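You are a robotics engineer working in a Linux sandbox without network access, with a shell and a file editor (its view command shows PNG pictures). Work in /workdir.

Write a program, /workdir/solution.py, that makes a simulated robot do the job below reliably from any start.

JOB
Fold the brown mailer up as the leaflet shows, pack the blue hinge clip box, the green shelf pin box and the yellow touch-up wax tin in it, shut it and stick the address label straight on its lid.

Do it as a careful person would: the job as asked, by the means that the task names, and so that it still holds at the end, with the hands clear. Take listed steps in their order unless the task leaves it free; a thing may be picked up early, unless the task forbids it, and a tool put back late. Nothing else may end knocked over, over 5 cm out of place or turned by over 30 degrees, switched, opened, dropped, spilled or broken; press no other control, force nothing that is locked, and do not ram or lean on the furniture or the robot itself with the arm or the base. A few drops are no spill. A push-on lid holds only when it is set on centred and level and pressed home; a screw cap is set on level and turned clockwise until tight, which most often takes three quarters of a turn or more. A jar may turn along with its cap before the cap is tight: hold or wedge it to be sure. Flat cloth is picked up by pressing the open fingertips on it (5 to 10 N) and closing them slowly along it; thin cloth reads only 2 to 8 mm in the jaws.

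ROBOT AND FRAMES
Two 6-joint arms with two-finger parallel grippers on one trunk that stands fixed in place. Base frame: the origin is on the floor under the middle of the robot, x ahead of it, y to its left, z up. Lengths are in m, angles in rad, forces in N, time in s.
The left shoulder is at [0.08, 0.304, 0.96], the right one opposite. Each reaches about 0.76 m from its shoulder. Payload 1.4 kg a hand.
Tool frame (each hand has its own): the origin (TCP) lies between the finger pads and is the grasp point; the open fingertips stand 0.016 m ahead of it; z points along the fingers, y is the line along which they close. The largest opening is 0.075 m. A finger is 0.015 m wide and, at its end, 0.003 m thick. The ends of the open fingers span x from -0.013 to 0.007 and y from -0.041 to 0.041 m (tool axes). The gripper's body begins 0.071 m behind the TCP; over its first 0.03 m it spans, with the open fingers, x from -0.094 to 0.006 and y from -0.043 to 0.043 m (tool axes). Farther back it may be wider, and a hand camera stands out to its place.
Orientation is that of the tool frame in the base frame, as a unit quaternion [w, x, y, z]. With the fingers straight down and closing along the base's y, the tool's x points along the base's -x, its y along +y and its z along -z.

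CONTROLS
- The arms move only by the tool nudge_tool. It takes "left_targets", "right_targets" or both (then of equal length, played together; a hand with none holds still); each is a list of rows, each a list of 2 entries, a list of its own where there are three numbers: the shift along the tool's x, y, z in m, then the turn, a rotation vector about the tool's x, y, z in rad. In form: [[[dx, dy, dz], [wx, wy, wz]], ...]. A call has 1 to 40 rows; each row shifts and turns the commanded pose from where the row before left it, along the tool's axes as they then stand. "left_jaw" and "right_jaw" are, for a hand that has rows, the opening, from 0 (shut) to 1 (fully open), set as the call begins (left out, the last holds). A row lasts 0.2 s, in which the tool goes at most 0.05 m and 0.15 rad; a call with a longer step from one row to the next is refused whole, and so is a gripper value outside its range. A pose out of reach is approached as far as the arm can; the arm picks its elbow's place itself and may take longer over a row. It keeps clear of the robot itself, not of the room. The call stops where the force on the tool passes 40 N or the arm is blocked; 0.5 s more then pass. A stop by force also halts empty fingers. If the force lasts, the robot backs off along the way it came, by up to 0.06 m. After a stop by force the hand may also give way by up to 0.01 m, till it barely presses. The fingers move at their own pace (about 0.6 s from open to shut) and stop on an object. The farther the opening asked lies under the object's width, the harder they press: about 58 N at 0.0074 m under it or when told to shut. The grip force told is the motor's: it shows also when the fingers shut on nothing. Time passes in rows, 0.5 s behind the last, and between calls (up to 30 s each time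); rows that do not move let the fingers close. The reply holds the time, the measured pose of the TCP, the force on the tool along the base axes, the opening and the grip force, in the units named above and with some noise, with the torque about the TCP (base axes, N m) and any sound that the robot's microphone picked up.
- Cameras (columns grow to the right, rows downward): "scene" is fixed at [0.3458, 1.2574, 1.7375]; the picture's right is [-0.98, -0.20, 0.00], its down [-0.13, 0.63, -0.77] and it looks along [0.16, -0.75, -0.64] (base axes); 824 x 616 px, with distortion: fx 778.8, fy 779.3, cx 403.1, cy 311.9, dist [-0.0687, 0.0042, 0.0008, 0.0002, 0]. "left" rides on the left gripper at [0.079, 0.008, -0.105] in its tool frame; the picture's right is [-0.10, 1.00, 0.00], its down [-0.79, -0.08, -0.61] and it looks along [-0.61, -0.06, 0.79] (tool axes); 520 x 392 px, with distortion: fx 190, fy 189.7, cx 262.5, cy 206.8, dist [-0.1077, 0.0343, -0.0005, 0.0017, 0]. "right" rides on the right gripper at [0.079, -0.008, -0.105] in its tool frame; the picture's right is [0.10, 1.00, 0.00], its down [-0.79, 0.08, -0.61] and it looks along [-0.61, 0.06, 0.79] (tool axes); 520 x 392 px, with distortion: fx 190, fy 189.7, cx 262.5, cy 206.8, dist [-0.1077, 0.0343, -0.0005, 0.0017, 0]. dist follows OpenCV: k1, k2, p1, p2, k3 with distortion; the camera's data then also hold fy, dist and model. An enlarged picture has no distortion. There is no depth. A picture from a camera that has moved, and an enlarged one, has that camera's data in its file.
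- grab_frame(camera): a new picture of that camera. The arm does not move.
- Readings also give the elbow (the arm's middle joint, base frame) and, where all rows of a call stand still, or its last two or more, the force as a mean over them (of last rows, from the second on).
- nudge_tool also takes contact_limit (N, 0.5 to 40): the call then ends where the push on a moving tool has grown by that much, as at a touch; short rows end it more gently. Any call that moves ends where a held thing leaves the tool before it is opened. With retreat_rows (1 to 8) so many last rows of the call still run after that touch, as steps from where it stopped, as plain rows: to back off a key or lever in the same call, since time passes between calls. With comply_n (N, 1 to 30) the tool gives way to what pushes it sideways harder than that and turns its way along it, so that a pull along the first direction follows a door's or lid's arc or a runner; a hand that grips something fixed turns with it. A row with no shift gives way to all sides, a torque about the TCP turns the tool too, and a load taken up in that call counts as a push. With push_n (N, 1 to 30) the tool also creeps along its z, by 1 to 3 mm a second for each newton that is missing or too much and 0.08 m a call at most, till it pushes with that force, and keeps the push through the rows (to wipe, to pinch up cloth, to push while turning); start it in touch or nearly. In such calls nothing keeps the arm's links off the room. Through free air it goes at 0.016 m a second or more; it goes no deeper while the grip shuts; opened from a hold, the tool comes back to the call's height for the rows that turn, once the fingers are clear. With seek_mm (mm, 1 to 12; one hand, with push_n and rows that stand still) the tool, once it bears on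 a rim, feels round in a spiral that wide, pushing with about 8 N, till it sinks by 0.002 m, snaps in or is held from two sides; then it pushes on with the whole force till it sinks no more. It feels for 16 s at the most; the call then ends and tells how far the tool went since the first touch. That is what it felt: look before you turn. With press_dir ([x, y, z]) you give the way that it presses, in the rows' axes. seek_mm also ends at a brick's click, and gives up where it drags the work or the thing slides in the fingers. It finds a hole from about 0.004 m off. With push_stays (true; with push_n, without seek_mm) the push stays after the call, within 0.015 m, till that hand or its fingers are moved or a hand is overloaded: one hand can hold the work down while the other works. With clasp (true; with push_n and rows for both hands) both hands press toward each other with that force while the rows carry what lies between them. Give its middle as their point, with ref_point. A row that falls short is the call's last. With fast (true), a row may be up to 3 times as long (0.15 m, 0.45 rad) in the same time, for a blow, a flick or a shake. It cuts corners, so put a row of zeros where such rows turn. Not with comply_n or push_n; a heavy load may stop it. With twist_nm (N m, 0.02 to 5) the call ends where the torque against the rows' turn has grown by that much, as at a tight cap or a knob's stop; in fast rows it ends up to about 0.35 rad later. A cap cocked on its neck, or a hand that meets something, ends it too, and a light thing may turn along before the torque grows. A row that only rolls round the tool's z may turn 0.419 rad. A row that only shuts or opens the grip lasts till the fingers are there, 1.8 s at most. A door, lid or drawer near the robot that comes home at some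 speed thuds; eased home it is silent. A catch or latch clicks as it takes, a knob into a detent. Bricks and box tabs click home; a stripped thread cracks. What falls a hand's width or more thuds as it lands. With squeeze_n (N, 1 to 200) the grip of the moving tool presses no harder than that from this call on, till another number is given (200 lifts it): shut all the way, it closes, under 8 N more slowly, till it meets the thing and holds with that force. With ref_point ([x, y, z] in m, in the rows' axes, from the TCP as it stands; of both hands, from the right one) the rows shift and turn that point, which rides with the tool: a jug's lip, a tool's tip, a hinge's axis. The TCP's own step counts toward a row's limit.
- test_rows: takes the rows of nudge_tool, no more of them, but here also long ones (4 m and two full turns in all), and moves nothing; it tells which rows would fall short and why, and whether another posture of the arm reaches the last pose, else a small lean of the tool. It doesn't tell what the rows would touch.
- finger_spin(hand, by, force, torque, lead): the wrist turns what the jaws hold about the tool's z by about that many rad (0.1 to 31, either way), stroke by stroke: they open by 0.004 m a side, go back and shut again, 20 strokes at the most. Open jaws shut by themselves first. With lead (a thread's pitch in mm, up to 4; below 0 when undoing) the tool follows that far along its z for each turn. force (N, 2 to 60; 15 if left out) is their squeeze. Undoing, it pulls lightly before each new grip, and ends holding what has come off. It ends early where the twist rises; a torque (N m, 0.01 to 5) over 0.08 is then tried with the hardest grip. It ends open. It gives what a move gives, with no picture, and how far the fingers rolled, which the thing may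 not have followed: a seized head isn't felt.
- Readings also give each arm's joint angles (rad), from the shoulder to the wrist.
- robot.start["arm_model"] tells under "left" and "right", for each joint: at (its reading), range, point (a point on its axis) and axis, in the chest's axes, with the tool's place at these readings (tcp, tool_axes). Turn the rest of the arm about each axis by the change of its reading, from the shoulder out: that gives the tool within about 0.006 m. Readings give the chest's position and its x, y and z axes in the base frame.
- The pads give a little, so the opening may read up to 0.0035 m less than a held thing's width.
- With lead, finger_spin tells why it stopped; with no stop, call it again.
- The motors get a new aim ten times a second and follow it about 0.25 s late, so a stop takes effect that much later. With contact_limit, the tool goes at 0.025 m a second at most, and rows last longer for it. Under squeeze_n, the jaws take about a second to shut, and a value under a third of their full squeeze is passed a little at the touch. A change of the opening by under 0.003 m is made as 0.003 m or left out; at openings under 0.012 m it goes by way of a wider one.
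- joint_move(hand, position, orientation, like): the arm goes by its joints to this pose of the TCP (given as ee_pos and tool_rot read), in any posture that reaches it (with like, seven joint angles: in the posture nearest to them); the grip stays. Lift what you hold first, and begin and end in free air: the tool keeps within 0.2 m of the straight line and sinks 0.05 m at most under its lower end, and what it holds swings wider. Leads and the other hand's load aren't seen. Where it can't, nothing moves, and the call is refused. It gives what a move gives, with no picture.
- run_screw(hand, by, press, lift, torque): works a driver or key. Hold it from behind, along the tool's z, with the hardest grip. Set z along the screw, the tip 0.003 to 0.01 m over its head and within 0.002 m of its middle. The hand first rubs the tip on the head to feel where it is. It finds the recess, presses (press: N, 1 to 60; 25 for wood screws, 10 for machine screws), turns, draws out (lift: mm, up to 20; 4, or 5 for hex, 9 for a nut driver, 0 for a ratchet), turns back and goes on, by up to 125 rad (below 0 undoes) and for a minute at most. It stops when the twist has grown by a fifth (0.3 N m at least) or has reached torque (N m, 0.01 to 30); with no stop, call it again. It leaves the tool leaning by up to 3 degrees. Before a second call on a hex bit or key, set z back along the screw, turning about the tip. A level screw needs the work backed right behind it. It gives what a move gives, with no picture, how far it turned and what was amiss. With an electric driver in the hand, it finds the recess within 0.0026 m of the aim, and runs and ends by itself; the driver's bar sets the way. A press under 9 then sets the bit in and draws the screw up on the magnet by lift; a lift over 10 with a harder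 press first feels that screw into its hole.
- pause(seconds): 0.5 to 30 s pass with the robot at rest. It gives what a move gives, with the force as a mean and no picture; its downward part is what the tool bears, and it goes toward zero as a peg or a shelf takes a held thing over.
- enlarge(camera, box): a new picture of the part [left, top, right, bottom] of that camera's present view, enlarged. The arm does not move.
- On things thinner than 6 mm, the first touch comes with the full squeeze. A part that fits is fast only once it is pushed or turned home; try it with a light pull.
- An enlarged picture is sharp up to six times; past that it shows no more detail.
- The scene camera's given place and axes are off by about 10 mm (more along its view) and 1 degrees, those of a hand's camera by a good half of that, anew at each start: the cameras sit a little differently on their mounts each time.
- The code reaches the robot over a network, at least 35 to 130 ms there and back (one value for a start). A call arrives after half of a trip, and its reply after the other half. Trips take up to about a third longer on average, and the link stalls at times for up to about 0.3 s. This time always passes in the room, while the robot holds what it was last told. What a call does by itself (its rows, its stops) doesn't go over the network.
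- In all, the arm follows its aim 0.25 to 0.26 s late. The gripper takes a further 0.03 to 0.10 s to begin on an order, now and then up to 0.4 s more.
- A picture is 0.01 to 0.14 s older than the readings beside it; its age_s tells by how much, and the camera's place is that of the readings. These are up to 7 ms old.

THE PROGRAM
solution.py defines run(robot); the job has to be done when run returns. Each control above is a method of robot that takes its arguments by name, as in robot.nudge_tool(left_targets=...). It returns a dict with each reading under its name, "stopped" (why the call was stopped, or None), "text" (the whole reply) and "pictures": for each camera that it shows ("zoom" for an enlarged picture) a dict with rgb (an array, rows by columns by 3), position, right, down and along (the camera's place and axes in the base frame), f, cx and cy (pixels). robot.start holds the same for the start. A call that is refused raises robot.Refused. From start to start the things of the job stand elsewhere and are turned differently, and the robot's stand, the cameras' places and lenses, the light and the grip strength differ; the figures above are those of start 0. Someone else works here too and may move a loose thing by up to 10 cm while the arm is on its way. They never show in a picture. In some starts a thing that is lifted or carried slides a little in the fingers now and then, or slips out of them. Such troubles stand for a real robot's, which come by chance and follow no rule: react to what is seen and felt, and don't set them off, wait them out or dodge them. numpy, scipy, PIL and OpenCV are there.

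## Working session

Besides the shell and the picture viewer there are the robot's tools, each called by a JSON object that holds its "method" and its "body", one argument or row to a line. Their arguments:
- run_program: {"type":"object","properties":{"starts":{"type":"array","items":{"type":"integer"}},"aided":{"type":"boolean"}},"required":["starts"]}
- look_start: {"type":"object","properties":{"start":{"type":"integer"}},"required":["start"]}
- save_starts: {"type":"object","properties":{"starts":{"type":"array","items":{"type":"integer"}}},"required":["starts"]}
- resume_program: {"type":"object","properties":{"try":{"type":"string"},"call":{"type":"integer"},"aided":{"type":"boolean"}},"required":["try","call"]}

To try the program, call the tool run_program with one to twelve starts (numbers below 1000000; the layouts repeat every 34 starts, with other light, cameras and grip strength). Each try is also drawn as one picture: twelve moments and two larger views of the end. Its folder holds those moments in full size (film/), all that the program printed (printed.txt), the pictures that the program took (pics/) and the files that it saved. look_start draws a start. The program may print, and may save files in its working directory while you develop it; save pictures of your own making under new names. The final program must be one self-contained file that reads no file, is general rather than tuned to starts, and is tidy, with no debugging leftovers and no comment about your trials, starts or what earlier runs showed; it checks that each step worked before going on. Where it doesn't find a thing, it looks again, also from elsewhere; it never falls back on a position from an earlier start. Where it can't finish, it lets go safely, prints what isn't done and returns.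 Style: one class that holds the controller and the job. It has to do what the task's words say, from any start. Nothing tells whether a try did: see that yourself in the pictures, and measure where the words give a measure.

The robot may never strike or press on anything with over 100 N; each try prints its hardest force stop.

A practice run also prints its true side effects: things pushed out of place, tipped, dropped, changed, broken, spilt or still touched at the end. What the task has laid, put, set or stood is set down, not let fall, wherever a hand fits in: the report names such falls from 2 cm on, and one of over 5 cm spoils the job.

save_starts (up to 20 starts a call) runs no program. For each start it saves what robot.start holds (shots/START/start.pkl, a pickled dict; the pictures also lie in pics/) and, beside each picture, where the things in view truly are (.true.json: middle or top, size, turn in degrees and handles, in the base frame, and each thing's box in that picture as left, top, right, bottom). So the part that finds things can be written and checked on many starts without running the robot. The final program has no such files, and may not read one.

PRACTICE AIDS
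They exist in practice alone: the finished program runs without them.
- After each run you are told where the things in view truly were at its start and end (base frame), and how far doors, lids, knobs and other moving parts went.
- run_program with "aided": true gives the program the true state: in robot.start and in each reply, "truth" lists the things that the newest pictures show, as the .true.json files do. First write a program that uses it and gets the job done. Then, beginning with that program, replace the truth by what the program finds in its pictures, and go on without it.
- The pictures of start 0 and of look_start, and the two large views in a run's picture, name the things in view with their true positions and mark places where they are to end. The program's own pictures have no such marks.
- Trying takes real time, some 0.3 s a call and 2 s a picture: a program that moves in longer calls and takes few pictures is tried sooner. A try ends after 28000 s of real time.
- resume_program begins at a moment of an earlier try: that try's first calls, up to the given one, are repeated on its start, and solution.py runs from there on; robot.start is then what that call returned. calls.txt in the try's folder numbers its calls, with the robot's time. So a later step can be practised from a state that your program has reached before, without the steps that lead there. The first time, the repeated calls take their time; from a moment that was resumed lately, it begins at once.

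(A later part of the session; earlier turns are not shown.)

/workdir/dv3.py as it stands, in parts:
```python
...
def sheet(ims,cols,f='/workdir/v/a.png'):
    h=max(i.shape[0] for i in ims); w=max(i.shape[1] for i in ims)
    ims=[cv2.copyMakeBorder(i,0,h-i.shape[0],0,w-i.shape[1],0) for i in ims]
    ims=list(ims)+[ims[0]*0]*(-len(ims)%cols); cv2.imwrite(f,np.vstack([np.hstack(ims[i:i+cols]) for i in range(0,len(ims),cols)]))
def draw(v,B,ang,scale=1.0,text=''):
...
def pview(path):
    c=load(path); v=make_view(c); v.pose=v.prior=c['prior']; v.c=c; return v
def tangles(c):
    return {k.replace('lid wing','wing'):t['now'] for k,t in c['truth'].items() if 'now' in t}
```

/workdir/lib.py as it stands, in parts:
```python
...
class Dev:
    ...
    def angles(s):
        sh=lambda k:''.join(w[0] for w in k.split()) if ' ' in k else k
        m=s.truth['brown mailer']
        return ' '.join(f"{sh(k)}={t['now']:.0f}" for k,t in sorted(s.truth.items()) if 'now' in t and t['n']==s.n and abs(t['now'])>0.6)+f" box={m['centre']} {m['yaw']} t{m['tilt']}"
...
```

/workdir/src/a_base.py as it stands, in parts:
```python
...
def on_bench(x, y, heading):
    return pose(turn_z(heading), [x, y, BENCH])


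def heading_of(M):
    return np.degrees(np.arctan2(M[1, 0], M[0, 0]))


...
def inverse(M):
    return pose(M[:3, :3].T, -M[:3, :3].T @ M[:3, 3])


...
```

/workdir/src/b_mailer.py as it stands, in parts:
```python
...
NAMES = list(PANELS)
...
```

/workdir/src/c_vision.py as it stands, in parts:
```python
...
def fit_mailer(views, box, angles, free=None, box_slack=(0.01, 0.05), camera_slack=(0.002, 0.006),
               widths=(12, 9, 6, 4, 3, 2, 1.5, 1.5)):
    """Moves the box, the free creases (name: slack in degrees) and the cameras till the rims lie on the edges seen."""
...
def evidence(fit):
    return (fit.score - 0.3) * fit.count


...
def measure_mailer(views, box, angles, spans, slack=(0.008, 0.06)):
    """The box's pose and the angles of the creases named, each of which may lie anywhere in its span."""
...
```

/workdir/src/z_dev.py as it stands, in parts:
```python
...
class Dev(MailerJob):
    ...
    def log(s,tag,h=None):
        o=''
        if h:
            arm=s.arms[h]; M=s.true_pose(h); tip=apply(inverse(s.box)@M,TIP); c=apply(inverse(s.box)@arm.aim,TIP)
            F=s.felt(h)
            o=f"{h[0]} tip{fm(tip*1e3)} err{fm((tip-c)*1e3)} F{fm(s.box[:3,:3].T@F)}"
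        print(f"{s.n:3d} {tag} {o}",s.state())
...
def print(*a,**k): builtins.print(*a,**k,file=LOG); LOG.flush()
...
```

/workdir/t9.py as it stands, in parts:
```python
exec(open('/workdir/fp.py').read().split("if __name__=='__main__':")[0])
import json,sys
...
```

```bash
cd /workdir && cat dv3.py dry.py e1.py; ls runs/078_start3 | grep -v '^p[0-9]'
```

```text
import json,glob,pickle,sys,time,os
for _f in ('a_base','b_mailer','c_vision'): exec(open(f'/workdir/src/{_f}.py').read())
np.set_printoptions(precision=4,suppress=True,linewidth=200)
def load(path):
    if os.path.exists(path[:-4]+'.json'):
        c=json.load(open(path[:-4]+'.json')); c={k:(np.array(v) if isinstance(v,list) else v) for k,v in c.items()}
    else: c=pickle.load(open(path[:-4]+'.pkl','rb'))
    c['rgb']=cv2.imread(path)[:,:,::-1].copy(); return c
def truth(s):
    th={}
    for f in glob.glob(f'/workdir/shots/{s%34}/pics/*.true.json'):
        for t in json.load(open(f))['things']: th[t['name']]=t
    return th
def sheet(ims,cols,f='/workdir/v/a.png'):
    h=max(i.shape[0] for i in ims); w=max(i.shape[1] for i in ims)
    ims=[cv2.copyMakeBorder(i,0,h-i.shape[0],0,w-i.shape[1],0) for i in ims]
    ims=list(ims)+[ims[0]*0]*(-len(ims)%cols); cv2.imwrite(f,np.vstack([np.hstack(ims[i:i+cols]) for i in range(0,len(ims),cols)]))
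def draw(v,B,ang,scale=1.0,text=''):
    im=cv2.resize(v.rgb[:,:,::-1],None,fx=scale,fy=scale,interpolation=cv2.INTER_CUBIC if scale>=1 else cv2.INTER_AREA); L=panel_frames(ang)
    if B is not None:
      k,A,Bq,kind,_=visible_rims(v,np.array([B@L[n] for n in NAMES]))
      for a,b,c in zip(project(v,A),project(v,Bq),kind):
        a,b=a+(b-a)*0.25,b-(b-a)*0.25
        cv2.line(im,tuple(np.int32(((a+.5)*scale-.5)*16)),tuple(np.int32(((b+.5)*scale-.5)*16)),[(255,0,0),(0,160,0),(0,0,255),(255,0,255),(0,255,255),(255,255,255)][c],1,cv2.LINE_AA,4)
    cv2.putText(im,text,(2,14),0,0.5,(0,0,255),1)
    return im
def pview(path):
    c=load(path); v=make_view(c); v.pose=v.prior=c['prior']; v.c=c; return v
def tangles(c):
    return {k.replace('lid wing','wing'):t['now'] for k,t in c['truth'].items() if 'now' in t}
exec(open('/workdir/clr.py').read().split("if __name__")[0])
def wrist(m,q):
    F,J,P=forward(m,q); o=[]
    for i,r,a,b in((4,0.032,0,0.05),(3,0.035,-0.036,0.036)):
        R=axes(J[3:,i],[0.3,0.2,0.9]); o+=[P[i]+R@[r*np.cos(t),r*np.sin(t),z] for t in np.linspace(0,6.28,20) for z in np.linspace(a,b,6)]
    return np.array(o)
class Dry(MailerJob):
    def __init__(s,x=0.40,y=0.0,h=-90,angles=None,thr=0.004,quiet=False):
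        st=pickle.load(open('/workdir/shots/32/start.pkl','rb')); s.rec={h:[] for h in HANDS}; s.ready=False
        super().__init__(types.SimpleNamespace(start=st)); s.box=on_bench(x,y,h); s.angles.update(angles or {}); s.thr=thr; s.n=0; s.ready=True; s.quiet=quiet; s.angle_fn=None; s.extra=[]
    def true_pose(s,h): return s.arms[h].aim if s.ready else s.read_pose(h)
    def felt(s,h): return s.arms[h].force[:3]
    def call(s,*a,**k): return None
    def anchor(s,h): pass
    def log(s,*a): pass
    def look(s,h): pass
    def shot(s,*a,**k): pass
    def pinches(s,h): return s.arms[h].force[2]>-15
    def checkpoint(s,n): pass
    def track(s,*a,**k): return types.SimpleNamespace(score=0.6)
    def settle(s,*a,**k): return 0
    def put(s,h,M,jaw=None):
        M=M[0] if isinstance(M,tuple) else M; a=s.arms[h]; a.q=solve_joints(a.model,M,a.model.at)[0]; a.aim=a.sent=M; a.force=np.zeros(6)
        if jaw is not None: a.jaw=jaw
    def command_for(s,hand,aim,force):
        M=super().command_for(hand,aim,force); s.rec[hand].append((aim,force,s.arms[hand].q.copy(),M)); return M
    def send(s,commands,jaws,options):
        s.n+=1
        for h in jaws: s.arms[h].jaw=jaws[h]
        rows=len(commands); commands=commands[-1]
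        for h,c in commands.items(): s.arms[h].sent=c
        n=max(len(r) for r in s.rec.values()); W={}; 
        def note(k,v): W[k]=min(W.get(k,9),v)
        for i in range(n):
            ang=dict(s.angles); M={h:(s.rec[h][i][0] if s.rec[h] else s.arms[h].aim) for h in HANDS}
            if s.angle_fn: ang.update(s.angle_fn({h:apply(inverse(s.box)@M[h],TIP) for h in HANDS}))
            fr=panel_frames(ang); C={h:cloud(inverse(s.box)@M[h],s.arms[h].jaw) for h in HANDS}
            for h in HANDS:
                C[h]['wrist']=apply(inverse(s.box),wrist(s.arms[h].model,s.rec[h][i][2] if s.rec[h] else s.arms[h].q))
                for k,P in C[h].items():
                    k=k[:3]
                    if s.rec[h] and k!='tip': note(f'{h[0]}{k}-bench',P[:,2].min()-0.003)
                    if P[:,2].min()>0.26: continue
                    for nme,hull in zip(NAMES,HULLS):
                        if abs(fr[nme][2,2])<0.9999 or fr[nme][2,3]>0.002: note(f'{h[0]}{k}-{SH(nme)}',panel_dist(P,fr[nme],hull))
                if s.rec[h]:
                    aim,F,q,Mc=s.rec[h][i]; m=s.arms[h].model; e=gap(forward(m,q)[0],aim)
                    if e[0]>0.002 or e[1]>0.02: note(f'{h[0]}IK',-max(e[0],e[1]*0.1))
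                    qc,_=solve_joints(m,Mc,q); Wc=forward(m,qc)[2]; mg=np.minimum(qc-m.limits[:,0],m.limits[:,1]-qc)
                    if mg.min()<0.06: note(f'{h[0]}lim{mg.argmin()}',mg.min()*0.057)
                    for k,p,r in(('w3',Wc[3],0.098),('w4',Wc[4],0.104),('cam',apply(Mc,[0.087,0,-0.118]),0.06),('palm',apply(Mc,[-0.09,0,-0.08]),0.1)):
                        note(f'{h[0]}BODY{k}',np.hypot(max(p[0]-0.12,0),max(p[2]-0.836,0))-r-0.01)
            A,B=(np.vstack(list(C[h].values()))[::2] for h in HANDS); note('HANDS',cKDTree(A).query(B)[0].min()-0.008)
            A,B=(np.vstack(list(cloud(s.rec[h][i][3] if s.rec[h] else s.arms[h].sent,s.arms[h].jaw).values()))[::2] for h in HANDS); note('CMD',cKDTree(A).query(B)[0].min()-0.016)
        o=' '.join(f'{k}:{v*1e3:.0f}' for k,v in W.items() if v<s.thr)
        if o or not s.quiet: print(f'{s.n:2d} rows{rows} '+' '.join(f"{h[0]}{fm(apply(inverse(s.box)@s.arms[h].aim,TIP)*1e3)}" for h in commands),o)
        s.rec={h:[] for h in HANDS}; return True
def run(robot):
    d=make(robot); attempt(d,d.work)
calls.txt
ck_dragged.pkl
ck_ears.pkl
ck_flaps.pkl
ck_packed.pkl
ck_room.pkl
ck_rside.pkl
ck_shut.pkl
ck_sides.pkl
ck_walls.pkl
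film
film.png
log.txt
pics
printed.txt
solution.py
```

```bash
cd /workdir && grep -n '!!' runs/078_start3/log.txt | grep -v 'heard: click' | cut -c1-230 | head -20; grep -n -B6 -A6 'force' runs/078_start3/log.txt | cut -c1-200 | head -70
```

```text
31:   !! 73 stopped in row 3 (left hand): the force on the tool passed its limit at 40 N (the readings are from after the stop); the commanded pose is now the measured one
67:   !! 184 stopped in row 1 (right hand): the force on the tool passed its limit at 40 N (the readings are from after the stop); the commanded pose is now the measured one
264:   !! 595 stopped in row 9 (right hand): the held thing left the tool; the commanded pose is now the measured one
279:   !! 620 right hand out of reach, approached as far as the arm can: row 2 (row 2: the arm would meet the robot's body; short by 0.006 m and 0.0 rad)
281:   !! 621 right hand out of reach, approached as far as the arm can: row 1 (row 1: the arm would meet the robot's body; short by 0.012 m and 0.017 rad)
285:   !! 623 right hand out of reach, approached as far as the arm can: row 1 (row 1: the arm would meet the robot's body; short by 0.01 m and 0.017 rad)
291:   !! 632 right hand out of reach, approached as far as the arm can: row 2 (row 2: the arm would meet the robot's body; short by 0.008 m and 0.0 rad)
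293:   !! 633 right hand out of reach, approached as far as the arm can: row 1 (row 1: the arm would meet the robot's body; short by 0.012 m and 0.017 rad)
297:   !! 635 right hand out of reach, approached as far as the arm can: row 1 (row 1: the arm would meet the robot's body; short by 0.008 m and 0.017 rad)
303:   !! 644 right hand out of reach, approached as far as the arm can: row 2 (row 2: the arm would meet the robot's body; short by 0.008 m and 0.0 rad)
305:   !! 645 right hand out of reach, approached as far as the arm can: row 1 (row 1: the arm would meet the robot's body; short by 0.012 m and 0.017 rad)
309:   !! 647 right hand out of reach, approached as far as the arm can: row 1 (row 1: the arm would meet the robot's body; short by 0.011 m and 0.017 rad)
25-61 green true [342 443 748] 117 tilt0 err [10 -9] 88 inbox [-341 -292 8] 57 
26-== room call 61 t=79
27- 64 track 0.62 n641  |  dbox[-5 -9 2]
28- 68 dragged l tip[-91 -58 2] err[-5 -6 -1] F[0 -3 -7]  dbox[-3 -5 2]
29- 68 dragged r tip[86 51 3] err[0 -1 -0] F[-3 -4 -9]  dbox[-3 -5 2]
30- 71 track 0.60 n706  |  dbox[-5 -8 2]
31:   !! 73 stopped in row 3 (left hand): the force on the tool passed its limit at 40 N (the readings are from after the stop); the commanded pose is now the measured one
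32- 73 dragged l tip[-94 36 2] err[0 0 0] F[-0 0 0]  dbox[-4 -3 -33]
33- 73 dragged r tip[99 -40 3] err[0 0 0] F[0 0 0]  dbox[-4 -3 -33]
34- 76 track 0.19 n722  |  dbox[-4 -5 -33]
35- 82 search 0.22 399   dbox[-4 -5 -33]
36- 86 search 0.60 520   dbox[-4 -5 -33]
37- 89 track 0.62 n629  |  dbox[-4 -8 1]
--
61-154 track 0.65 n293 bw:83 lbe:-3 | bw=83 lbe=-2 rbe=-6 dbox[-8 -4 2]
62-163 rim [50.2 -1.4] l tip[-127 -82 3] err[2 -2 1] F[5 0 -1]  dbox[-8 -4 2]
63-164 lifted [36.7 34. ] l tip[-113 -82 38] err[-3 -2 -1] F[3 0 -0] lfe=44 dbox[-8 -4 2]
64-165 left l tip[-135 -80 44] err[-0 -0 -0] F[-0 0 0] lfe=18 dbox[-8 -4 2]
65-168 track 0.61 n261 fw:3 lfe:16 |  dbox[-9 -4 2]
66-182 dwelt l tip[-124 -63 19] err[-2 -6 -7] F[-1 0 3] fw=98 lfe=-9 dbox[-8 -5 3]
67:   !! 184 stopped in row 1 (right hand): the force on the tool passed its limit at 40 N (the readings are from after the stop); the commanded pose is now the measured one
68-189 track 0.64 n278 fw:57 lfe:1 | fw=56 lfe=2 dbox[-9 -4 2]
69-191 behind l tip[-50 -104 35] err[-0 -2 -1] F[0 1 -1]  dbox[-10 -4 2]
70-192 push 87 l tip[-50 -67 45] err[-0 -2 -3] F[-0 3 -0] fw=80 dbox[-10 -4 2]
71-193 push 118 l tip[-52 -39 43] err[-2 1 -3] F[-1 3 -0] fw=115 dbox[-10 -4 2]
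72-194 push 148 l tip[-49 -20 35] err[1 0 3] F[0 3 -5] fw=138 lfe=-6 rfe=-6 dbox[-10 -4 2]
73-197 settled l tip[-49 -18 33] err[1 2 1] F[-0 2 -6] fw=141 lfe=-16 rfe=-14 dbox[-10 -4 2]
```

```bash
cd /workdir && for s in 32 3 5; do echo "--- $s"; awk '/== sides/,/== packed/' runs/078_start$s/log.txt | grep -v '     off' | cut -c1-170; done
```

```text
--- 32
== sides call 327 t=575
331 blue true [505 387 749] 174 tilt0 err [4 -1] -1 inbox [-389 88 9] 81 
333 blue true [505 387 749] 174 tilt0 err [2 -2] -0 inbox [-389 88 9] 81 
335 blue true [505 387 749] 174 tilt0 err [2 -6] -2 inbox [-389 88 9] 81 
337 around l tip[-386 91 7] err[-0 -0 -1] F[0 1 -1]  dbox[-3 0 0]
338 width 0.0515 l tip[-385 90 6] err[1 -1 -2] F[-0 -0 1]  dbox[-3 0 0]
342 track 0.76 n573  |  dbox[-3 2 0]
344 track 0.74 n268  |  dbox[-4 0 -0]
352 down l tip[31 9 14] err[-3 -4 -4] F[0 0 1]  dbox[-4 0 -0]
357 inside 0.65 [41 10 3]   dbox[-3 0 -0]
357 blue true [448 -43 752] -177 tilt0 err [3 -8] -1 inbox [37 9 12] -90 
361 green true [388 393 748] 109 tilt0 err [0 -2] 90 inbox [-402 -28 8] 16 
363 green true [388 393 748] 109 tilt0 err [-1 -5] 90 inbox [-402 -28 8] 16 
365 green true [388 393 748] 109 tilt0 err [-1 -5] -90 inbox [-402 -28 8] 16 
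368 around l tip[-402 -24 7] err[-0 -3 -2] F[-0 1 -1]  dbox[-3 0 -0]
369 width 0.0627 l tip[-402 -24 7] err[-0 -3 -2] F[-0 1 -1]  dbox[-3 0 -0]
373 track 0.76 n535  |  dbox[-2 3 0]
375 track 0.64 n192  |  dbox[-1 -0 0]
383 down l tip[-23 31 14] err[-0 -4 -1] F[-0 1 -1]  dbox[-1 -0 0]
388 inside 0.91 [-28 31 3]   dbox[1 1 0]
388 green true [467 22 751] 91 tilt0 err [3 -6] 90 inbox [-29 31 11] -2 
392 yellow true [583 336 748] -94 tilt0 err [4 -2] 76 inbox [-337 163 8] -7 
394 yellow true [583 336 748] -94 tilt0 err [3 -3] 78 inbox [-337 163 8] -7 
396 yellow true [583 336 748] -94 tilt0 err [3 -6] -68 inbox [-337 163 8] -7 
399 around l tip[-331 166 8] err[-0 -1 1] F[0 0 -0]  dbox[1 1 0]
400 width 0.0466 l tip[-330 165 4] err[0 -2 -2] F[0 -1 1]  dbox[1 1 0]
404 track 0.75 n539  |  dbox[-2 2 1]
406 track 0.71 n293  |  dbox[-1 1 -0]
416 down l tip[-25 -10 15] err[-2 -3 -2] F[0 0 -0]  dbox[-1 1 -0]
421 inside 0.58 [-29 -14 3]   dbox[-1 1 -0]
421 yellow true [421 20 751] -95 tilt0 err [4 -7] 78 inbox [-30 -15 11] -8 
== packed call 421 t=697
--- 3
== sides call 394 t=670
398 blue true [513 420 749] 14 tilt0 err [19 -9] -1 inbox [-416 107 9] -80 
400 blue true [513 420 749] 14 tilt0 err [16 -10] -1 inbox [-416 107 9] -80 
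402 blue true [513 420 749] 14 tilt0 err [16 -11] -1 inbox [-416 107 9] -80 
405 around l tip[-418 109 8] err[-1 -0 -1] F[-0 0 -0]  dbox[-9 -5 2]
406 width 0.0512 l tip[-418 106 5] err[-0 -3 -4] F[0 -1 2]  dbox[-9 -5 2]
410 track 0.75 n583  |  dbox[-9 -3 2]
412 track 0.73 n282  |  dbox[-8 -4 2]
419 down l tip[31 10 13] err[-2 -2 -4] F[0 0 0]  dbox[-8 -4 2]
424 inside 0.73 [40 9 3]   dbox[-6 -3 2]
424 blue true [447 -40 752] 4 tilt0 err [5 -13] -2 inbox [37 8 12] -90 
428 green true [342 443 748] 117 tilt0 err [15 -7] 88 inbox [-452 -63 8] 23 
430 green true [342 443 748] 117 tilt0 err [15 -9] 88 inbox [-452 -63 8] 23 
432 green true [342 443 748] 117 tilt0 err [13 -9] -88 inbox [-452 -63 8] 23 
437 around l tip[-450 -61 8] err[2 -1 -2] F[-0 -0 0]  dbox[-6 -3 2]
438 width 0.0626 l tip[-452 -58 10] err[0 2 0] F[0 -1 3]  dbox[-6 -3 2]
442 track 0.74 n539  |  dbox[-8 -2 2]
444 track 0.68 n194  |  dbox[-8 -3 1]
454 down l tip[-20 35 17] err[10 5 11] F[0 2 -4] bw=89 dbox[-7 -1 1]
459 inside 0.90 [-24 30 3]   dbox[-11 -3 0]
459 green true [461 31 751] 92 tilt0 err [5 -12] 88 inbox [-31 27 11] -1 
465 yellow true [624 415 748] -108 tilt0 err [16 -13] -73 inbox [-406 210 8] -21 
467 yellow true [624 415 748] -108 tilt0 err [20 -15] -68 inbox [-406 210 8] -21 
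469 yellow true [624 415 748] -108 tilt0 err [18 -16] -63 inbox [-406 210 8] -21 
473 around l tip[-401 225 7] err[1 -1 -3] F[0 -0 1]  dbox[-11 -3 0]
474 width 0.0467 l tip[-401 225 6] err[1 -2 -3] F[0 -0 1]  dbox[-11 -3 0]
480 yellow true [598 413 748] -108 tilt0 err [16 -13] -78 inbox [-405 183 8] -21 
484 yellow true [598 413 748] -108 tilt0 err [19 -13] -70 inbox [-405 183 8] -21 
486 yellow true [598 413 748] -108 tilt0 err [20 -12] -76 inbox [-405 183 8] -21 
488 yellow true [598 413 748] -108 tilt0 err [19 -13] -82 inbox [-405 183 8] -21 
491 around l tip[-403 198 7] err[0 -2 -1] F[0 1 -1]  dbox[-11 -3 0]
492 width 0.0466 l tip[-403 199 6] err[0 -0 -1] F[0 1 -1]  dbox[-11 -3 0]
496 track 0.74 n595  |  dbox[-10 -3 2]
498 track 0.72 n289  |  dbox[-8 -3 1]
510 down l tip[-26 -12 14] err[-0 -4 -3] F[-0 0 1]  dbox[-8 -3 1]
515 inside 0.62 [-28 -16 3]   dbox[-8 -3 1]
515 yellow true [418 26 751] -116 tilt0 err [4 -9] -58 inbox [-28 -17 11] -29 
== packed call 515 t=820
--- 5
== sides call 323 t=583
327 blue true [456 369 749] 10 tilt0 err [-1 3] -2 inbox [-381 29 9] -83 
329 blue true [456 369 749] 10 tilt0 err [-2 1] -1 inbox [-381 29 9] -83 
331 blue true [456 369 749] 10 tilt0 err [-0 -3] -3 inbox [-381 29 9] -83 
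337 around l tip[-379 33 8] err[2 -6 -2] F[-0 -1 1]  dbox[-1 7 1]
338 width 0.0516 l tip[-379 33 7] err[2 -6 -2] F[-0 -1 1]  dbox[-1 7 1]
342 track 0.73 n598  |  dbox[-2 8 1]
344 track 0.72 n277  |  dbox[-2 8 -0]
356 down l tip[32 9 15] err[0 -6 2] F[0 1 -2]  dbox[-2 9 -0]
361 inside 0.47 [39 -2 3]   dbox[-1 9 -0]
361 blue true [448 -49 752] 3 tilt0 err [-8 -7] -2 inbox [35 -2 12] -90 
365 green true [560 418 748] 2 tilt0 err [1 1] 88 inbox [-426 134 8] 89 
367 green true [560 418 748] 2 tilt0 err [-2 -1] 88 inbox [-426 134 8] 89 
369 green true [560 418 748] 2 tilt0 err [-2 1] -90 inbox [-426 134 8] 89 
372 around l tip[-432 142 9] err[0 -5 2] F[1 -1 2]  dbox[-1 9 -0]
373 width 0.0629 l tip[-432 141 6] err[0 -5 -1] F[1 -1 2]  dbox[-1 9 -0]
377 track 0.73 n525  |  dbox[-1 9 1]
379 track 0.67 n230  |  dbox[-1 9 -0]
388 down l tip[-24 30 13] err[-0 -4 -1] F[1 2 -2] bw=89 dbox[3 10 -0]
393 inside 0.72 [-30 23 3]   dbox[5 11 -0]
393 green true [470 12 751] -89 tilt0 err [-5 -3] 90 inbox [-30 21 11] -2 
399 yellow true [678 250 748] -14 tilt0 err [-7 2] 34 inbox [-266 214 8] 77 
401 yellow true [678 250 748] -14 tilt0 err [-2 -5] -10 inbox [-266 214 8] 77 
403 yellow true [678 250 748] -14 tilt0 err [-2 -6] 32 inbox [-266 214 8] 77 
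409 around l tip[-245 254 5] err[-1 -2 2] F[0 -1 1]  dbox[-2 20 -4]
410 width 0.0467 l tip[-243 254 4] err[1 -2 1] F[-0 -3 4]  dbox[-2 20 -4]
416 yellow true [609 331 748] -6 tilt0 err [-2 -4] -13 inbox [-346 144 8] 85 
420 yellow true [609 331 748] -6 tilt0 err [-1 -3] -0 inbox [-346 144 8] 85 
422 yellow true [609 331 748] -6 tilt0 err [-3 -0] -2 inbox [-346 144 8] 85 
424 yellow true [538 314 748] -5 tilt0 err [-3 -1] -14 inbox [-327 73 8] 86 
427 yellow true [538 314 748] -5 tilt0 err [-3 -4] 4 inbox [-327 73 8] 86 
429 yellow true [538 314 748] -5 tilt0 err [-4 -4] -13 inbox [-327 73 8] 86 
433 around l tip[-319 117 8] err[-0 -2 1] F[0 -0 0]  dbox[-2 20 -4]
434 width 0.0467 l tip[-320 115 5] err[-0 -4 -2] F[0 -1 2]  dbox[-2 20 -4]
438 track 0.75 n608  |  dbox[-2 9 1]
440 track 0.74 n278  |  dbox[-1 9 -0]
449 down l tip[-24 -18 22] err[1 -3 8] F[1 2 -3]  dbox[-1 9 -0]
457 yellow true [475 342 748] 0 tilt0 err [-3 1] 1 inbox [-354 10 8] -89 
459 yellow true [475 342 748] 0 tilt0 err [-4 0] 20 inbox [-354 10 8] -89 
461 yellow true [475 342 748] 0 tilt0 err [-5 -2] -14 inbox [-354 10 8] -89 
466 around l tip[-354 17 7] err[1 -5 -0] F[0 -1 2]  dbox[-1 9 -0]
467 width 0.0467 l tip[-354 17 6] err[0 -5 -1] F[0 -1 2]  dbox[-1 9 -0]
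471 track 0.74 n609  |  dbox[-2 9 1]
473 track 0.75 n277  |  dbox[-1 8 -0]
480 down l tip[-26 -16 23] err[-2 -2 7] F[0 0 -1]  dbox[-1 8 -0]
488 yellow true [467 341 748] 0 tilt0 err [-4 2] -10 inbox [-353 2 8] -89 
490 yellow true [467 341 748] 0 tilt0 err [-5 1] -6 inbox [-353 2 8] -89 
492 yellow true [467 341 748] 0 tilt0 err [-6 -2] -12 inbox [-353 2 8] -89 
496 around l tip[-352 7 9] err[-0 -6 1] F[-0 0 1]  dbox[-1 8 -0]
497 width 0.0467 l tip[-352 7 7] err[-0 -6 -1] F[0 -1 2]  dbox[-1 8 -0]
501 track 0.74 n597  |  dbox[-2 9 1]
503 track 0.74 n281  |  dbox[-1 8 0]
514 down l tip[-22 -14 22] err[2 2 10] F[1 1 -4]  dbox[-1 8 0]
522 yellow true [458 341 748] 0 tilt0 err [-3 2] 22 inbox [-353 -7 8] -89 
524 yellow true [458 341 748] 0 tilt0 err [-5 1] 4 inbox [-353 -7 8] -89 
526 yellow true [458 341 748] 0 tilt0 err [-6 -1] 9 inbox [-353 -7 8] -89 
531 around l tip[-353 -2 7] err[0 -4 0] F[-0 0 1]  dbox[-1 8 0]
532 width 0.0467 l tip[-352 -1 7] err[1 -4 -1] F[-0 -0 1]  dbox[-1 8 0]
536 track 0.74 n596  |  dbox[-2 9 1]
538 track 0.75 n276  |  dbox[-1 9 0]
551 down l tip[-23 -12 20] err[7 -1 19] F[1 3 -8]  dbox[-1 9 0]
556 inside 0.80 [-28 -15 3]   dbox[-1 9 0]
556 yellow true [441 19 759] -12 tilt21 err [-4 -6] 30 inbox [-31 -19 19] 79 
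== packed call 556 t=864
```

```bash
cd /workdir && cat > mk <<'E'
#!/usr/bin/env python3
# ./mk exp.py [RUN_START CHECKPOINT]   e.g. 78_3 shut
import sys,glob,pickle,base64,zlib,py_compile
src=''.join(open(f).read() for f in sorted(glob.glob('/workdir/src/[a-x]_*.py')))+open('/workdir/src/z_dev.py').read()
ck=None
if len(sys.argv)>2:
    r,_,s=sys.argv[2].partition('_')
    d=glob.glob(f'/workdir/runs/{int(r):03d}_'+(f'start{s}' if s else '*'))[0]; f=glob.glob(f'{d}/**/ck_{sys.argv[3]}.pkl',recursive=True)[0]; b=open(f,'rb').read()
    ck=base64.b64encode(zlib.compress(b)).decode(); print('resume',d.split('/')[-1],'call',pickle.loads(b)['n'])
open('/workdir/solution.py','w').write(src+f'CK={ck!r}\n'+open(sys.argv[1]).read()); py_compile.compile('/workdir/solution.py',doraise=True)
E
sed -n '72,74p;183,185p' runs/078_start3/calls.txt | cut -c1-300; for s in 32 5; do awk '/== flaps/,/== shut/' runs/078_start$s/log.txt | cut -c1-150; done; grep -n 'track.*fw:' runs/078_start*/log.txt | cut -c1-120 | head -40
```

```text
72 94.5 s nudge_tool
73 95.6 s nudge_tool
74 97.6 s nudge_tool
183 285.5 s nudge_tool
184 286.3 s nudge_tool
185 287.4 s nudge_tool
== flaps call 488 t=829
490 track 0.76 n558 tf:56 lid:4 | liw=93 dbox[-3 1 1]
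493 wedged r tip[28 23 150] err[3 2 3] F[-0 2 -6] lid=10 tf=118 dbox[-3 1 1]
494 moved r tip[28 -3 126] err[3 4 2] F[-0 1 -5] lid=30 tf=123 dbox[-3 1 1]
495 moved r tip[29 -9 111] err[4 10 8] F[-1 2 -5] lid=37 tf=128 dbox[-3 1 1]
496 moved r tip[28 -16 90] err[3 10 8] F[-0 1 -4] lid=53 tf=131 dbox[-3 1 1]
497 over r tip[28 -22 83] err[3 2 3] F[-1 -1 -3] lid=64 tf=118 dbox[-3 1 1]
498 in r tip[26 -30 83] err[1 6 3] F[-0 -2 -2] tf=105 dbox[-3 1 1]
499 down r tip[31 -42 58] err[6 -0 -2] F[-0 -1 -13] lid=91 tf=88 dbox[0 -3 1]
504 track 0.76 n675 tf:84 lid:92 |  dbox[-4 1 1]
== shut call 504 t=863
== flaps call 653 t=1069
655 track 0.57 n521 tf:50 lid:19 | liw=97 dbox[3 24 -7]
658 wedged r tip[24 14 139] err[-1 14 7] F[0 1 -4] tf=130 dbox[3 24 -7]
659 moved r tip[42 -20 100] err[17 -12 -24] F[-0 1 -1] lid=-0 riw=97 tf=72 dbox[3 25 -7]
660 moved r tip[40 -23 89] err[15 -3 -14] F[0 -0 1]  dbox[3 25 -7]
661 moved r tip[37 -22 77] err[12 4 -5] F[2 -5 4]  dbox[3 25 -7]
662 over r tip[29 -30 72] err[4 -5 -8] F[0 -2 1]  dbox[2 17 -10]
663 in r tip[33 -50 67] err[8 -14 -13] F[0 -1 0]  dbox[-0 -9 -18]
664 down r tip[32 -48 61] err[7 -6 1] F[-2 1 -14] bw=85 lid=8 dbox[1 -10 -18]
669 track 0.69 n590 tf:83 lid:92 | lid=-1 tf=56 dbox[-3 10 -2]
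== shut call 669 t=1101
runs/078_start1/log.txt:77:179 track 0.62 n245 fw:-0 lfe:4 |  dbox[-5 7 1]
runs/078_start1/log.txt:81:188 track 0.61 n246 fw:2 lfe:16 |  dbox[-4 6 1]
runs/078_start1/log.txt:83:207 track 0.66 n266 fw:58 lfe:2 | fw=57 lfe=4 dbox[-4 6 0]
runs/078_start1/log.txt:90:220 track 0.64 n257 fw:82 lfe:5 | fw=84 lfe=-3 rfe=-1 dbox[-1 5 1]
runs/078_start1/log.txt:97:240 track 0.63 n254 lfe:93 fw:89 | fw=84 lfe=90 dbox[-5 7 1]
runs/078_start1/log.txt:112:277 track 0.62 n247 rfe:91 fw:86 | fw=83 rfe=89 dbox[-1 7 -0]
runs/078_start2/log.txt:91:219 track 0.58 n249 fw:2 lfe:17 |  dbox[-0 2 0]
runs/078_start2/log.txt:93:238 track 0.65 n272 fw:58 lfe:1 | fw=57 lfe=3 dbox[-0 3 -0]
runs/078_start2/log.txt:100:251 track 0.62 n255 fw:89 lfe:1 | fw=84 lfe=-2 rfe=-5 dbox[2 3 -0]
runs/078_start2/log.txt:107:274 track 0.64 n263 lfe:90 fw:89 | fw=84 lfe=87 dbox[-0 5 1]
runs/078_start2/log.txt:116:311 track 0.63 n237 rfe:91 fw:86 | fw=83 rfe=89 dbox[3 3 -1]
runs/078_start3/log.txt:65:168 track 0.61 n261 fw:3 lfe:16 |  dbox[-9 -4 2]
runs/078_start3/log.txt:68:189 track 0.64 n278 fw:57 lfe:1 | fw=56 lfe=2 dbox[-9 -4 2]
runs/078_start3/log.txt:75:202 track 0.62 n264 fw:89 lfe:-1 | fw=84 lfe=-2 rfe=-1 dbox[-7 -4 2]
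runs/078_start3/log.txt:82:223 track 0.63 n271 lfe:92 fw:88 | fw=83 lfe=90 dbox[-9 -3 2]
runs/078_start3/log.txt:91:261 track 0.61 n255 rfe:91 fw:85 | fw=82 rfe=89 dbox[-7 -4 1]
runs/078_start32/log.txt:50:138 track 0.63 n253 fw:0 lfe:6 |  dbox[-3 0 0]
runs/078_start32/log.txt:54:147 track 0.62 n257 fw:-0 lfe:18 |  dbox[-3 0 0]
runs/078_start32/log.txt:56:166 track 0.66 n272 fw:58 lfe:2 | fw=57 lfe=1 dbox[-3 -0 1]
runs/078_start32/log.txt:63:179 track 0.64 n234 fw:81 lfe:2 | fw=85 lfe=-2 rfe=-8 dbox[-1 -0 0]
runs/078_start32/log.txt:70:202 track 0.61 n237 lfe:88 fw:81 | fw=84 lfe=89 dbox[-4 1 1]
runs/078_start32/log.txt:79:239 track 0.64 n246 rfe:91 fw:87 | fw=84 rfe=89 dbox[-1 0 -0]
runs/078_start5/log.txt:41:120 track 0.65 n239 fw:-0 lfe:21 |  dbox[-5 9 1]
runs/078_start5/log.txt:43:139 track 0.68 n254 fw:57 lfe:2 | fw=57 lfe=2 dbox[-2 7 0]
runs/078_start5/log.txt:50:150 track 0.65 n249 fw:63 lfe:5 | fw=83 lfe=-3 rfe=-1 dbox[-1 7 0]
runs/078_start5/log.txt:57:163 track 0.64 n244 fw:86 lfe:-5 | fw=87 lfe=-6 rfe=-13 dbox[-0 8 0]
runs/078_start5/log.txt:64:184 track 0.60 n242 lfe:84 fw:67 | fw=86 lfe=89 dbox[-4 10 1]
runs/078_start5/log.txt:73:221 track 0.59 n244 rfe:89 fw:89 | fw=85 rfe=90 dbox[0 10 -0]
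runs/078_start8/log.txt:59:163 track 0.64 n246 fw:1 lfe:18 |  dbox[-3 -7 1]
runs/078_start8/log.txt:61:182 track 0.66 n261 fw:58 lfe:-0 | fw=57 lfe=1 dbox[-3 -6 1]
runs/078_start8/log.txt:68:195 track 0.61 n256 fw:54 lfe:3 | fw=86 lfe=-3 rfe=-10 dbox[-2 -7 0]
runs/078_start8/log.txt:75:208 track 0.62 n256 fw:50 lfe:3 | fw=87 lfe=-5 rfe=-12 dbox[-2 -7 -0]
runs/078_start8/log.txt:82:221 track 0.61 n256 fw:51 lfe:1 | fw=87 lfe=-7 rfe=-13 dbox[-2 -7 0]
runs/078_start8/log.txt:89:234 track 0.62 n256 fw:52 lfe:1 | fw=87 lfe=-7 rfe=-13 dbox[-2 -7 0]
runs/078_start8/log.txt:96:247 track 0.61 n257 fw:50 lfe:2 | fw=87 lfe=-7 rfe=-13 dbox[-3 -7 -0]
runs/078_start8/log.txt:103:260 track 0.62 n257 fw:52 lfe:2 | fw=87 lfe=-7 rfe=-13 dbox[-2 -7 0]
runs/078_start8/log.txt:110:273 track 0.61 n255 fw:50 lfe:2 | fw=87 lfe=-7 rfe=-13 dbox[-2 -6 -0]
```

```bash
cd /workdir && cat > t10.py <<'E'
exec(open('dv3.py').read())
def tang(c): return {k:v for k,v in tangles(c).items()}
def tbox(c):
    m=c['truth']['brown mailer']; return on_bench(*m['centre'][:2],m['yaw'])
v=pview('runs/078_start8/p195_left.png'); c=v.c; A=dict(c['angles']); 
ims=[]
for a in (52,87):
    f=fit_mailer([v],c['box'],{**A,'front wall':a},{'front wall':12,'left front ear':12},(0.008,0.06),widths=(3,2,1.5,1.5)); print(a,f.score,f.count,evidence(f),f.angles['front wall'])
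    ims.append(draw(v,f.box,f.angles,2.2)[150:700,200:950])
ims.append(draw(v,None,A,2.2)[150:700,200:950])
sheet([ims[2],ims[1]],2)
E
python3 t10.py
```

```text
52 0.6042114177503125 252.4387131962868 76.79473883650694 51.59043210632252
87 0.6349994079266283 217.58368913603442 72.89040703506309 78.65380850061771
```

View /workdir/v/a.png

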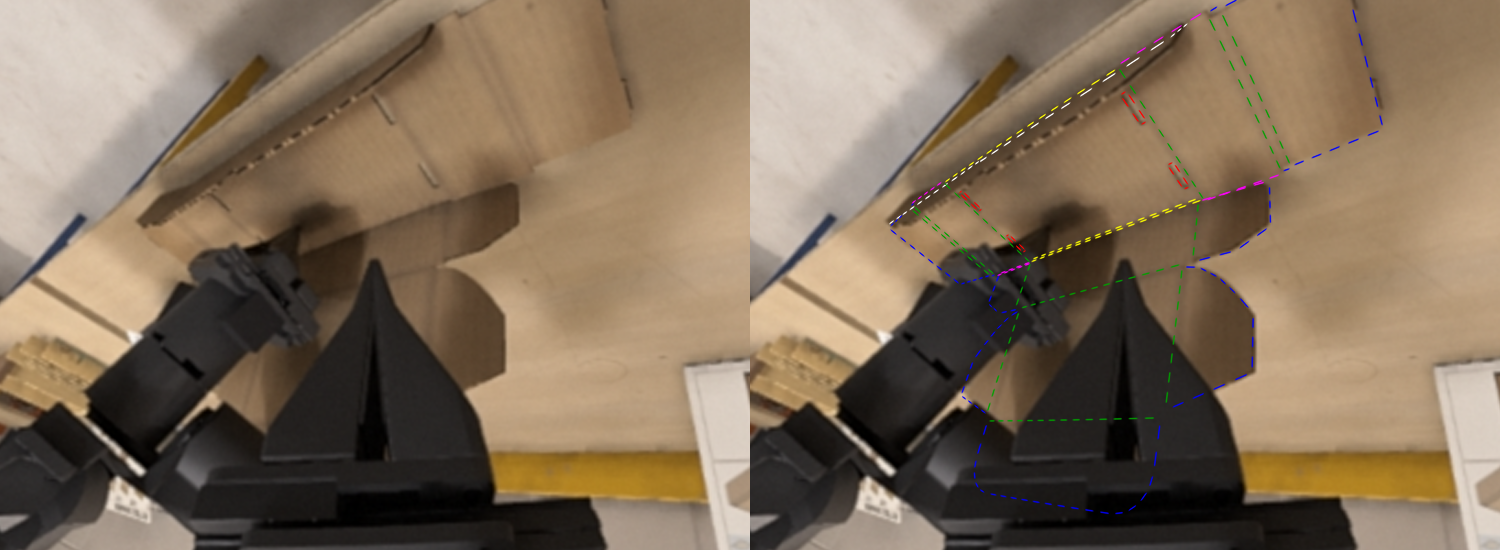

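```bash
cd /workdir && cat > bm.py <<'E'
# benchmark of crease measuring on the pictures of logged track calls:  python3 bm.py 078 [079..]
exec(open('dv3.py').read())
import re,multiprocessing as mp
SHORT=lambda k:''.join(w[0] for w in k.split()) if ' ' in k else k
LONG={SHORT(n):n for n in NAMES}
def spans_for(fr):
    o={}
    for s in fr:
        n=LONG[s]
        if s in('fw','bw'): o[n]=(0,110) if fr[0]==s else (50,100)
        elif s.endswith('e'): o[n]=(-10,120) if fr[0]==s else (-10,50)
        elif s in('lw','rw'): o[n]=(0,130)
        elif s=='tf': o[n]=(0,100)
        elif s=='lid': o[n]=(-5,25)
        else: o[n]=(0,40)
    return o
def cases(runs):
    for r in runs:
      for d in sorted(glob.glob(f'runs/{r}_*')):
        for l in open(d+'/log.txt'):
            m=re.match(r' *(\d+) track \S+ \S+ (\S.*?) \|',l)
            if not m or ':' not in m[2]: continue
            n=int(m[1]); fs=glob.glob(f'{d}/p{n:03d}_*.png')
            if fs and fs[0].endswith('right.png') and os.path.exists(f'{d}/p{n-1:03d}_left.png'): fs=[f'{d}/p{n-1:03d}_left.png']+fs
            if fs: yield fs,[t.split(':')[0] for t in m[2].split()]
def one(a):
    fs,fr=a; V=[pview(f) for f in fs]; c=V[-1].c; T=tangles(c)
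    f=measure_mailer(V,c['box'],c['angles'],spans_for(fr)); m=c['truth']['brown mailer']; D=inverse(f.box)@on_bench(*m['centre'][:2],m['yaw'])
    return fs[-1],[(s,f.angles[LONG[s]],T.get(LONG[s],0)) for s in fr],f.score,[*D[:2,3]*1e3,heading_of(D)]
if __name__=='__main__':
    cv2.setNumThreads(1); R=mp.Pool(2).map(one,list(cases(sys.argv[1:]))); E={}
    for f,rows,sc,db in R:
        for s,e,t in rows: E.setdefault(s,[]).append(e-t)
        if max(abs(e-t) for s,e,t in rows)>7 or abs(db[2])>3: print(f[5:-4],' '.join(f'{s}:{e:.0f}/{t:.0f}' for s,e,t in rows),f'{sc:.2f}',np.round(db))
    print(len(R),' '.join(f'{s}:{np.mean(v):.1f}±{np.std(v):.1f}' for s,v in E.items()),'score',np.mean([r[2] for r in R]).round(3))
E
time python3 bm.py 078
```

```text
078_start1/p220_left fw:82/84 lfe:5/-3 0.64 [-1.  5.  1.]
078_start5/p150_left fw:63/83 lfe:5/-3 0.65 [-1.  7.  0.]
078_start5/p184_left lfe:84/89 fw:67/86 0.60 [-4. 10.  1.]
078_start5/p579_left lw:-13/-30 lid:1/-2 0.76 [-1.  5.  1.]
078_start5/p635_right tf:42/66 lid:-6/0 0.57 [ 3. 22. -9.]
078_start5/p649_right tf:54/66 lid:-8/3 0.56 [ 1. 28. -6.]
078_start5/p655_right tf:50/66 lid:19/3 0.57 [ 3. 24. -7.]
078_start5/p669_right tf:83/56 lid:92/-1 0.69 [-3. 10. -2.]
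078_start8/p096_left bw:-1/0 lbe:5/12 0.63 [-5. -6.  1.]
078_start8/p195_left fw:54/86 lfe:3/-3 0.61 [-2. -7.  0.]
078_start8/p208_left fw:50/87 lfe:3/-5 0.62 [-2. -7. -0.]
078_start8/p221_left fw:51/87 lfe:1/-7 0.61 [-2. -7.  0.]
078_start8/p234_left fw:52/87 lfe:1/-7 0.62 [-2. -7.  0.]
078_start8/p247_left fw:50/87 lfe:2/-7 0.61 [-3. -7. -0.]
078_start8/p260_left fw:52/87 lfe:2/-7 0.62 [-2. -7.  0.]
078_start8/p273_left fw:50/87 lfe:2/-7 0.61 [-2. -6. -0.]
100 bw:-1.1±1.1 lbe:-2.3±2.8 fw:-6.6±14.9 lfe:2.7±4.1 rbe:-0.5±2.2 rfe:1.3±1.0 riw:-1.6±0.0 liw:1.5±1.6 lid:6.2±19.8 lw:3.8±7.3 rw:-0.3±1.1 tf:-3.3±12.4 score 0.639
real	0m43.493s
user	1m21.886s
sys	0m0.288s
```

```bash
cd /workdir && cat > t10.py <<'E'
exec(open('dv3.py').read())
def tbox(c):
    m=c['truth']['brown mailer']; return on_bench(*m['centre'][:2],m['yaw'])
v=pview('runs/078_start5/p635_right.png'); c=v.c; A=dict(c['angles']); T=tangles(c); print({k:round(x) for k,x in T.items()},{k:round(x) for k,x in A.items()})
print(inverse(c['box'])@tbox(c))
f=fit_mailer([v],c['box'],{**A,**{k:T[k] for k in ('lid','tuck flap','back wall')}},{},(0.008,0.06)); print(f.score,f.count)
sheet([draw(v,None,A,1.5),draw(v,f.box,f.angles,1.5)],2)
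E
python3 t10.py; awk '/== packed/,/== flaps/' runs/078_start5/log.txt | grep 'track\|!!\|pinched' | cut -c1-150
```

```text
{'right inner wall': 96, 'right front ear': 90, 'right wall top': 83, 'right outer wall': 90, 'left inner wall': 99, 'left wall top': 82, 'left outer wall': 90, 'left front ear': 90, 'left back ear': 90, 'right back ear': 90, 'front wall': 90, 'right wing': 96, 'back wall': 90, 'lid': 0, 'left wing': 89, 'tuck flap': 66} {'front wall': 88, 'back wall': 88, 'lid': 4, 'tuck flap': 68, 'left front ear': 90, 'left back ear': 90, 'left outer wall': 90, 'left wall top': 81, 'left inner wall': 99, 'left wing': 95, 'right front ear': 90, 'right back ear': 90, 'right outer wall': 90, 'right wall top': 81, 'right inner wall': 99, 'right wing': 95}
[[ 0.9987  0.0506  0.      0.0016]
 [-0.0506  0.9987  0.      0.0006]
 [ 0.      0.      1.      0.    ]
 [ 0.      0.      0.      1.    ]]
0.5473962361020717 236.32157411999705
559 track 0.73 n585 lid:1 |  dbox[-1 7 1]
566 pinched l tip[-114 55 118] err[-3 -4 -2] F[-0 -0 1] fw=90 lw=-30 dbox[-1 7 1]
579 track 0.76 n213 lw:-13 lid:1 |  dbox[-1 5 1]
582 pinched l tip[-111 60 118] err[-1 -4 -3] F[-1 -0 2] lw=-14 dbox[-1 5 1]
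595 track 0.76 n211 lw:95 lid:1 | lw=95 lid=-2 dbox[-1 5 1]
601 track 0.73 n582  |  dbox[-3 6 1]
608 pinched r tip[110 56 119] err[-1 -2 -2] F[0 0 -0] lw=91 dbox[-2 5 0]
621 track 0.68 n262 rw:95 lid:1 | lid=-1 rw=96 dbox[-4 6 0]
625 pinched r tip[27 56 197] err[2 -4 -5] F[1 -0 1] tf=9 dbox[-4 6 0]
635 track 0.57 n258 tf:42 lid:-6 | tf=66 dbox[3 22 -9]
639 pinched r tip[26 53 190] err[1 0 -5] F[1 -2 2]  dbox[3 22 -9]
649 track 0.56 n228 tf:54 lid:-8 | tf=66 dbox[1 28 -6]
```

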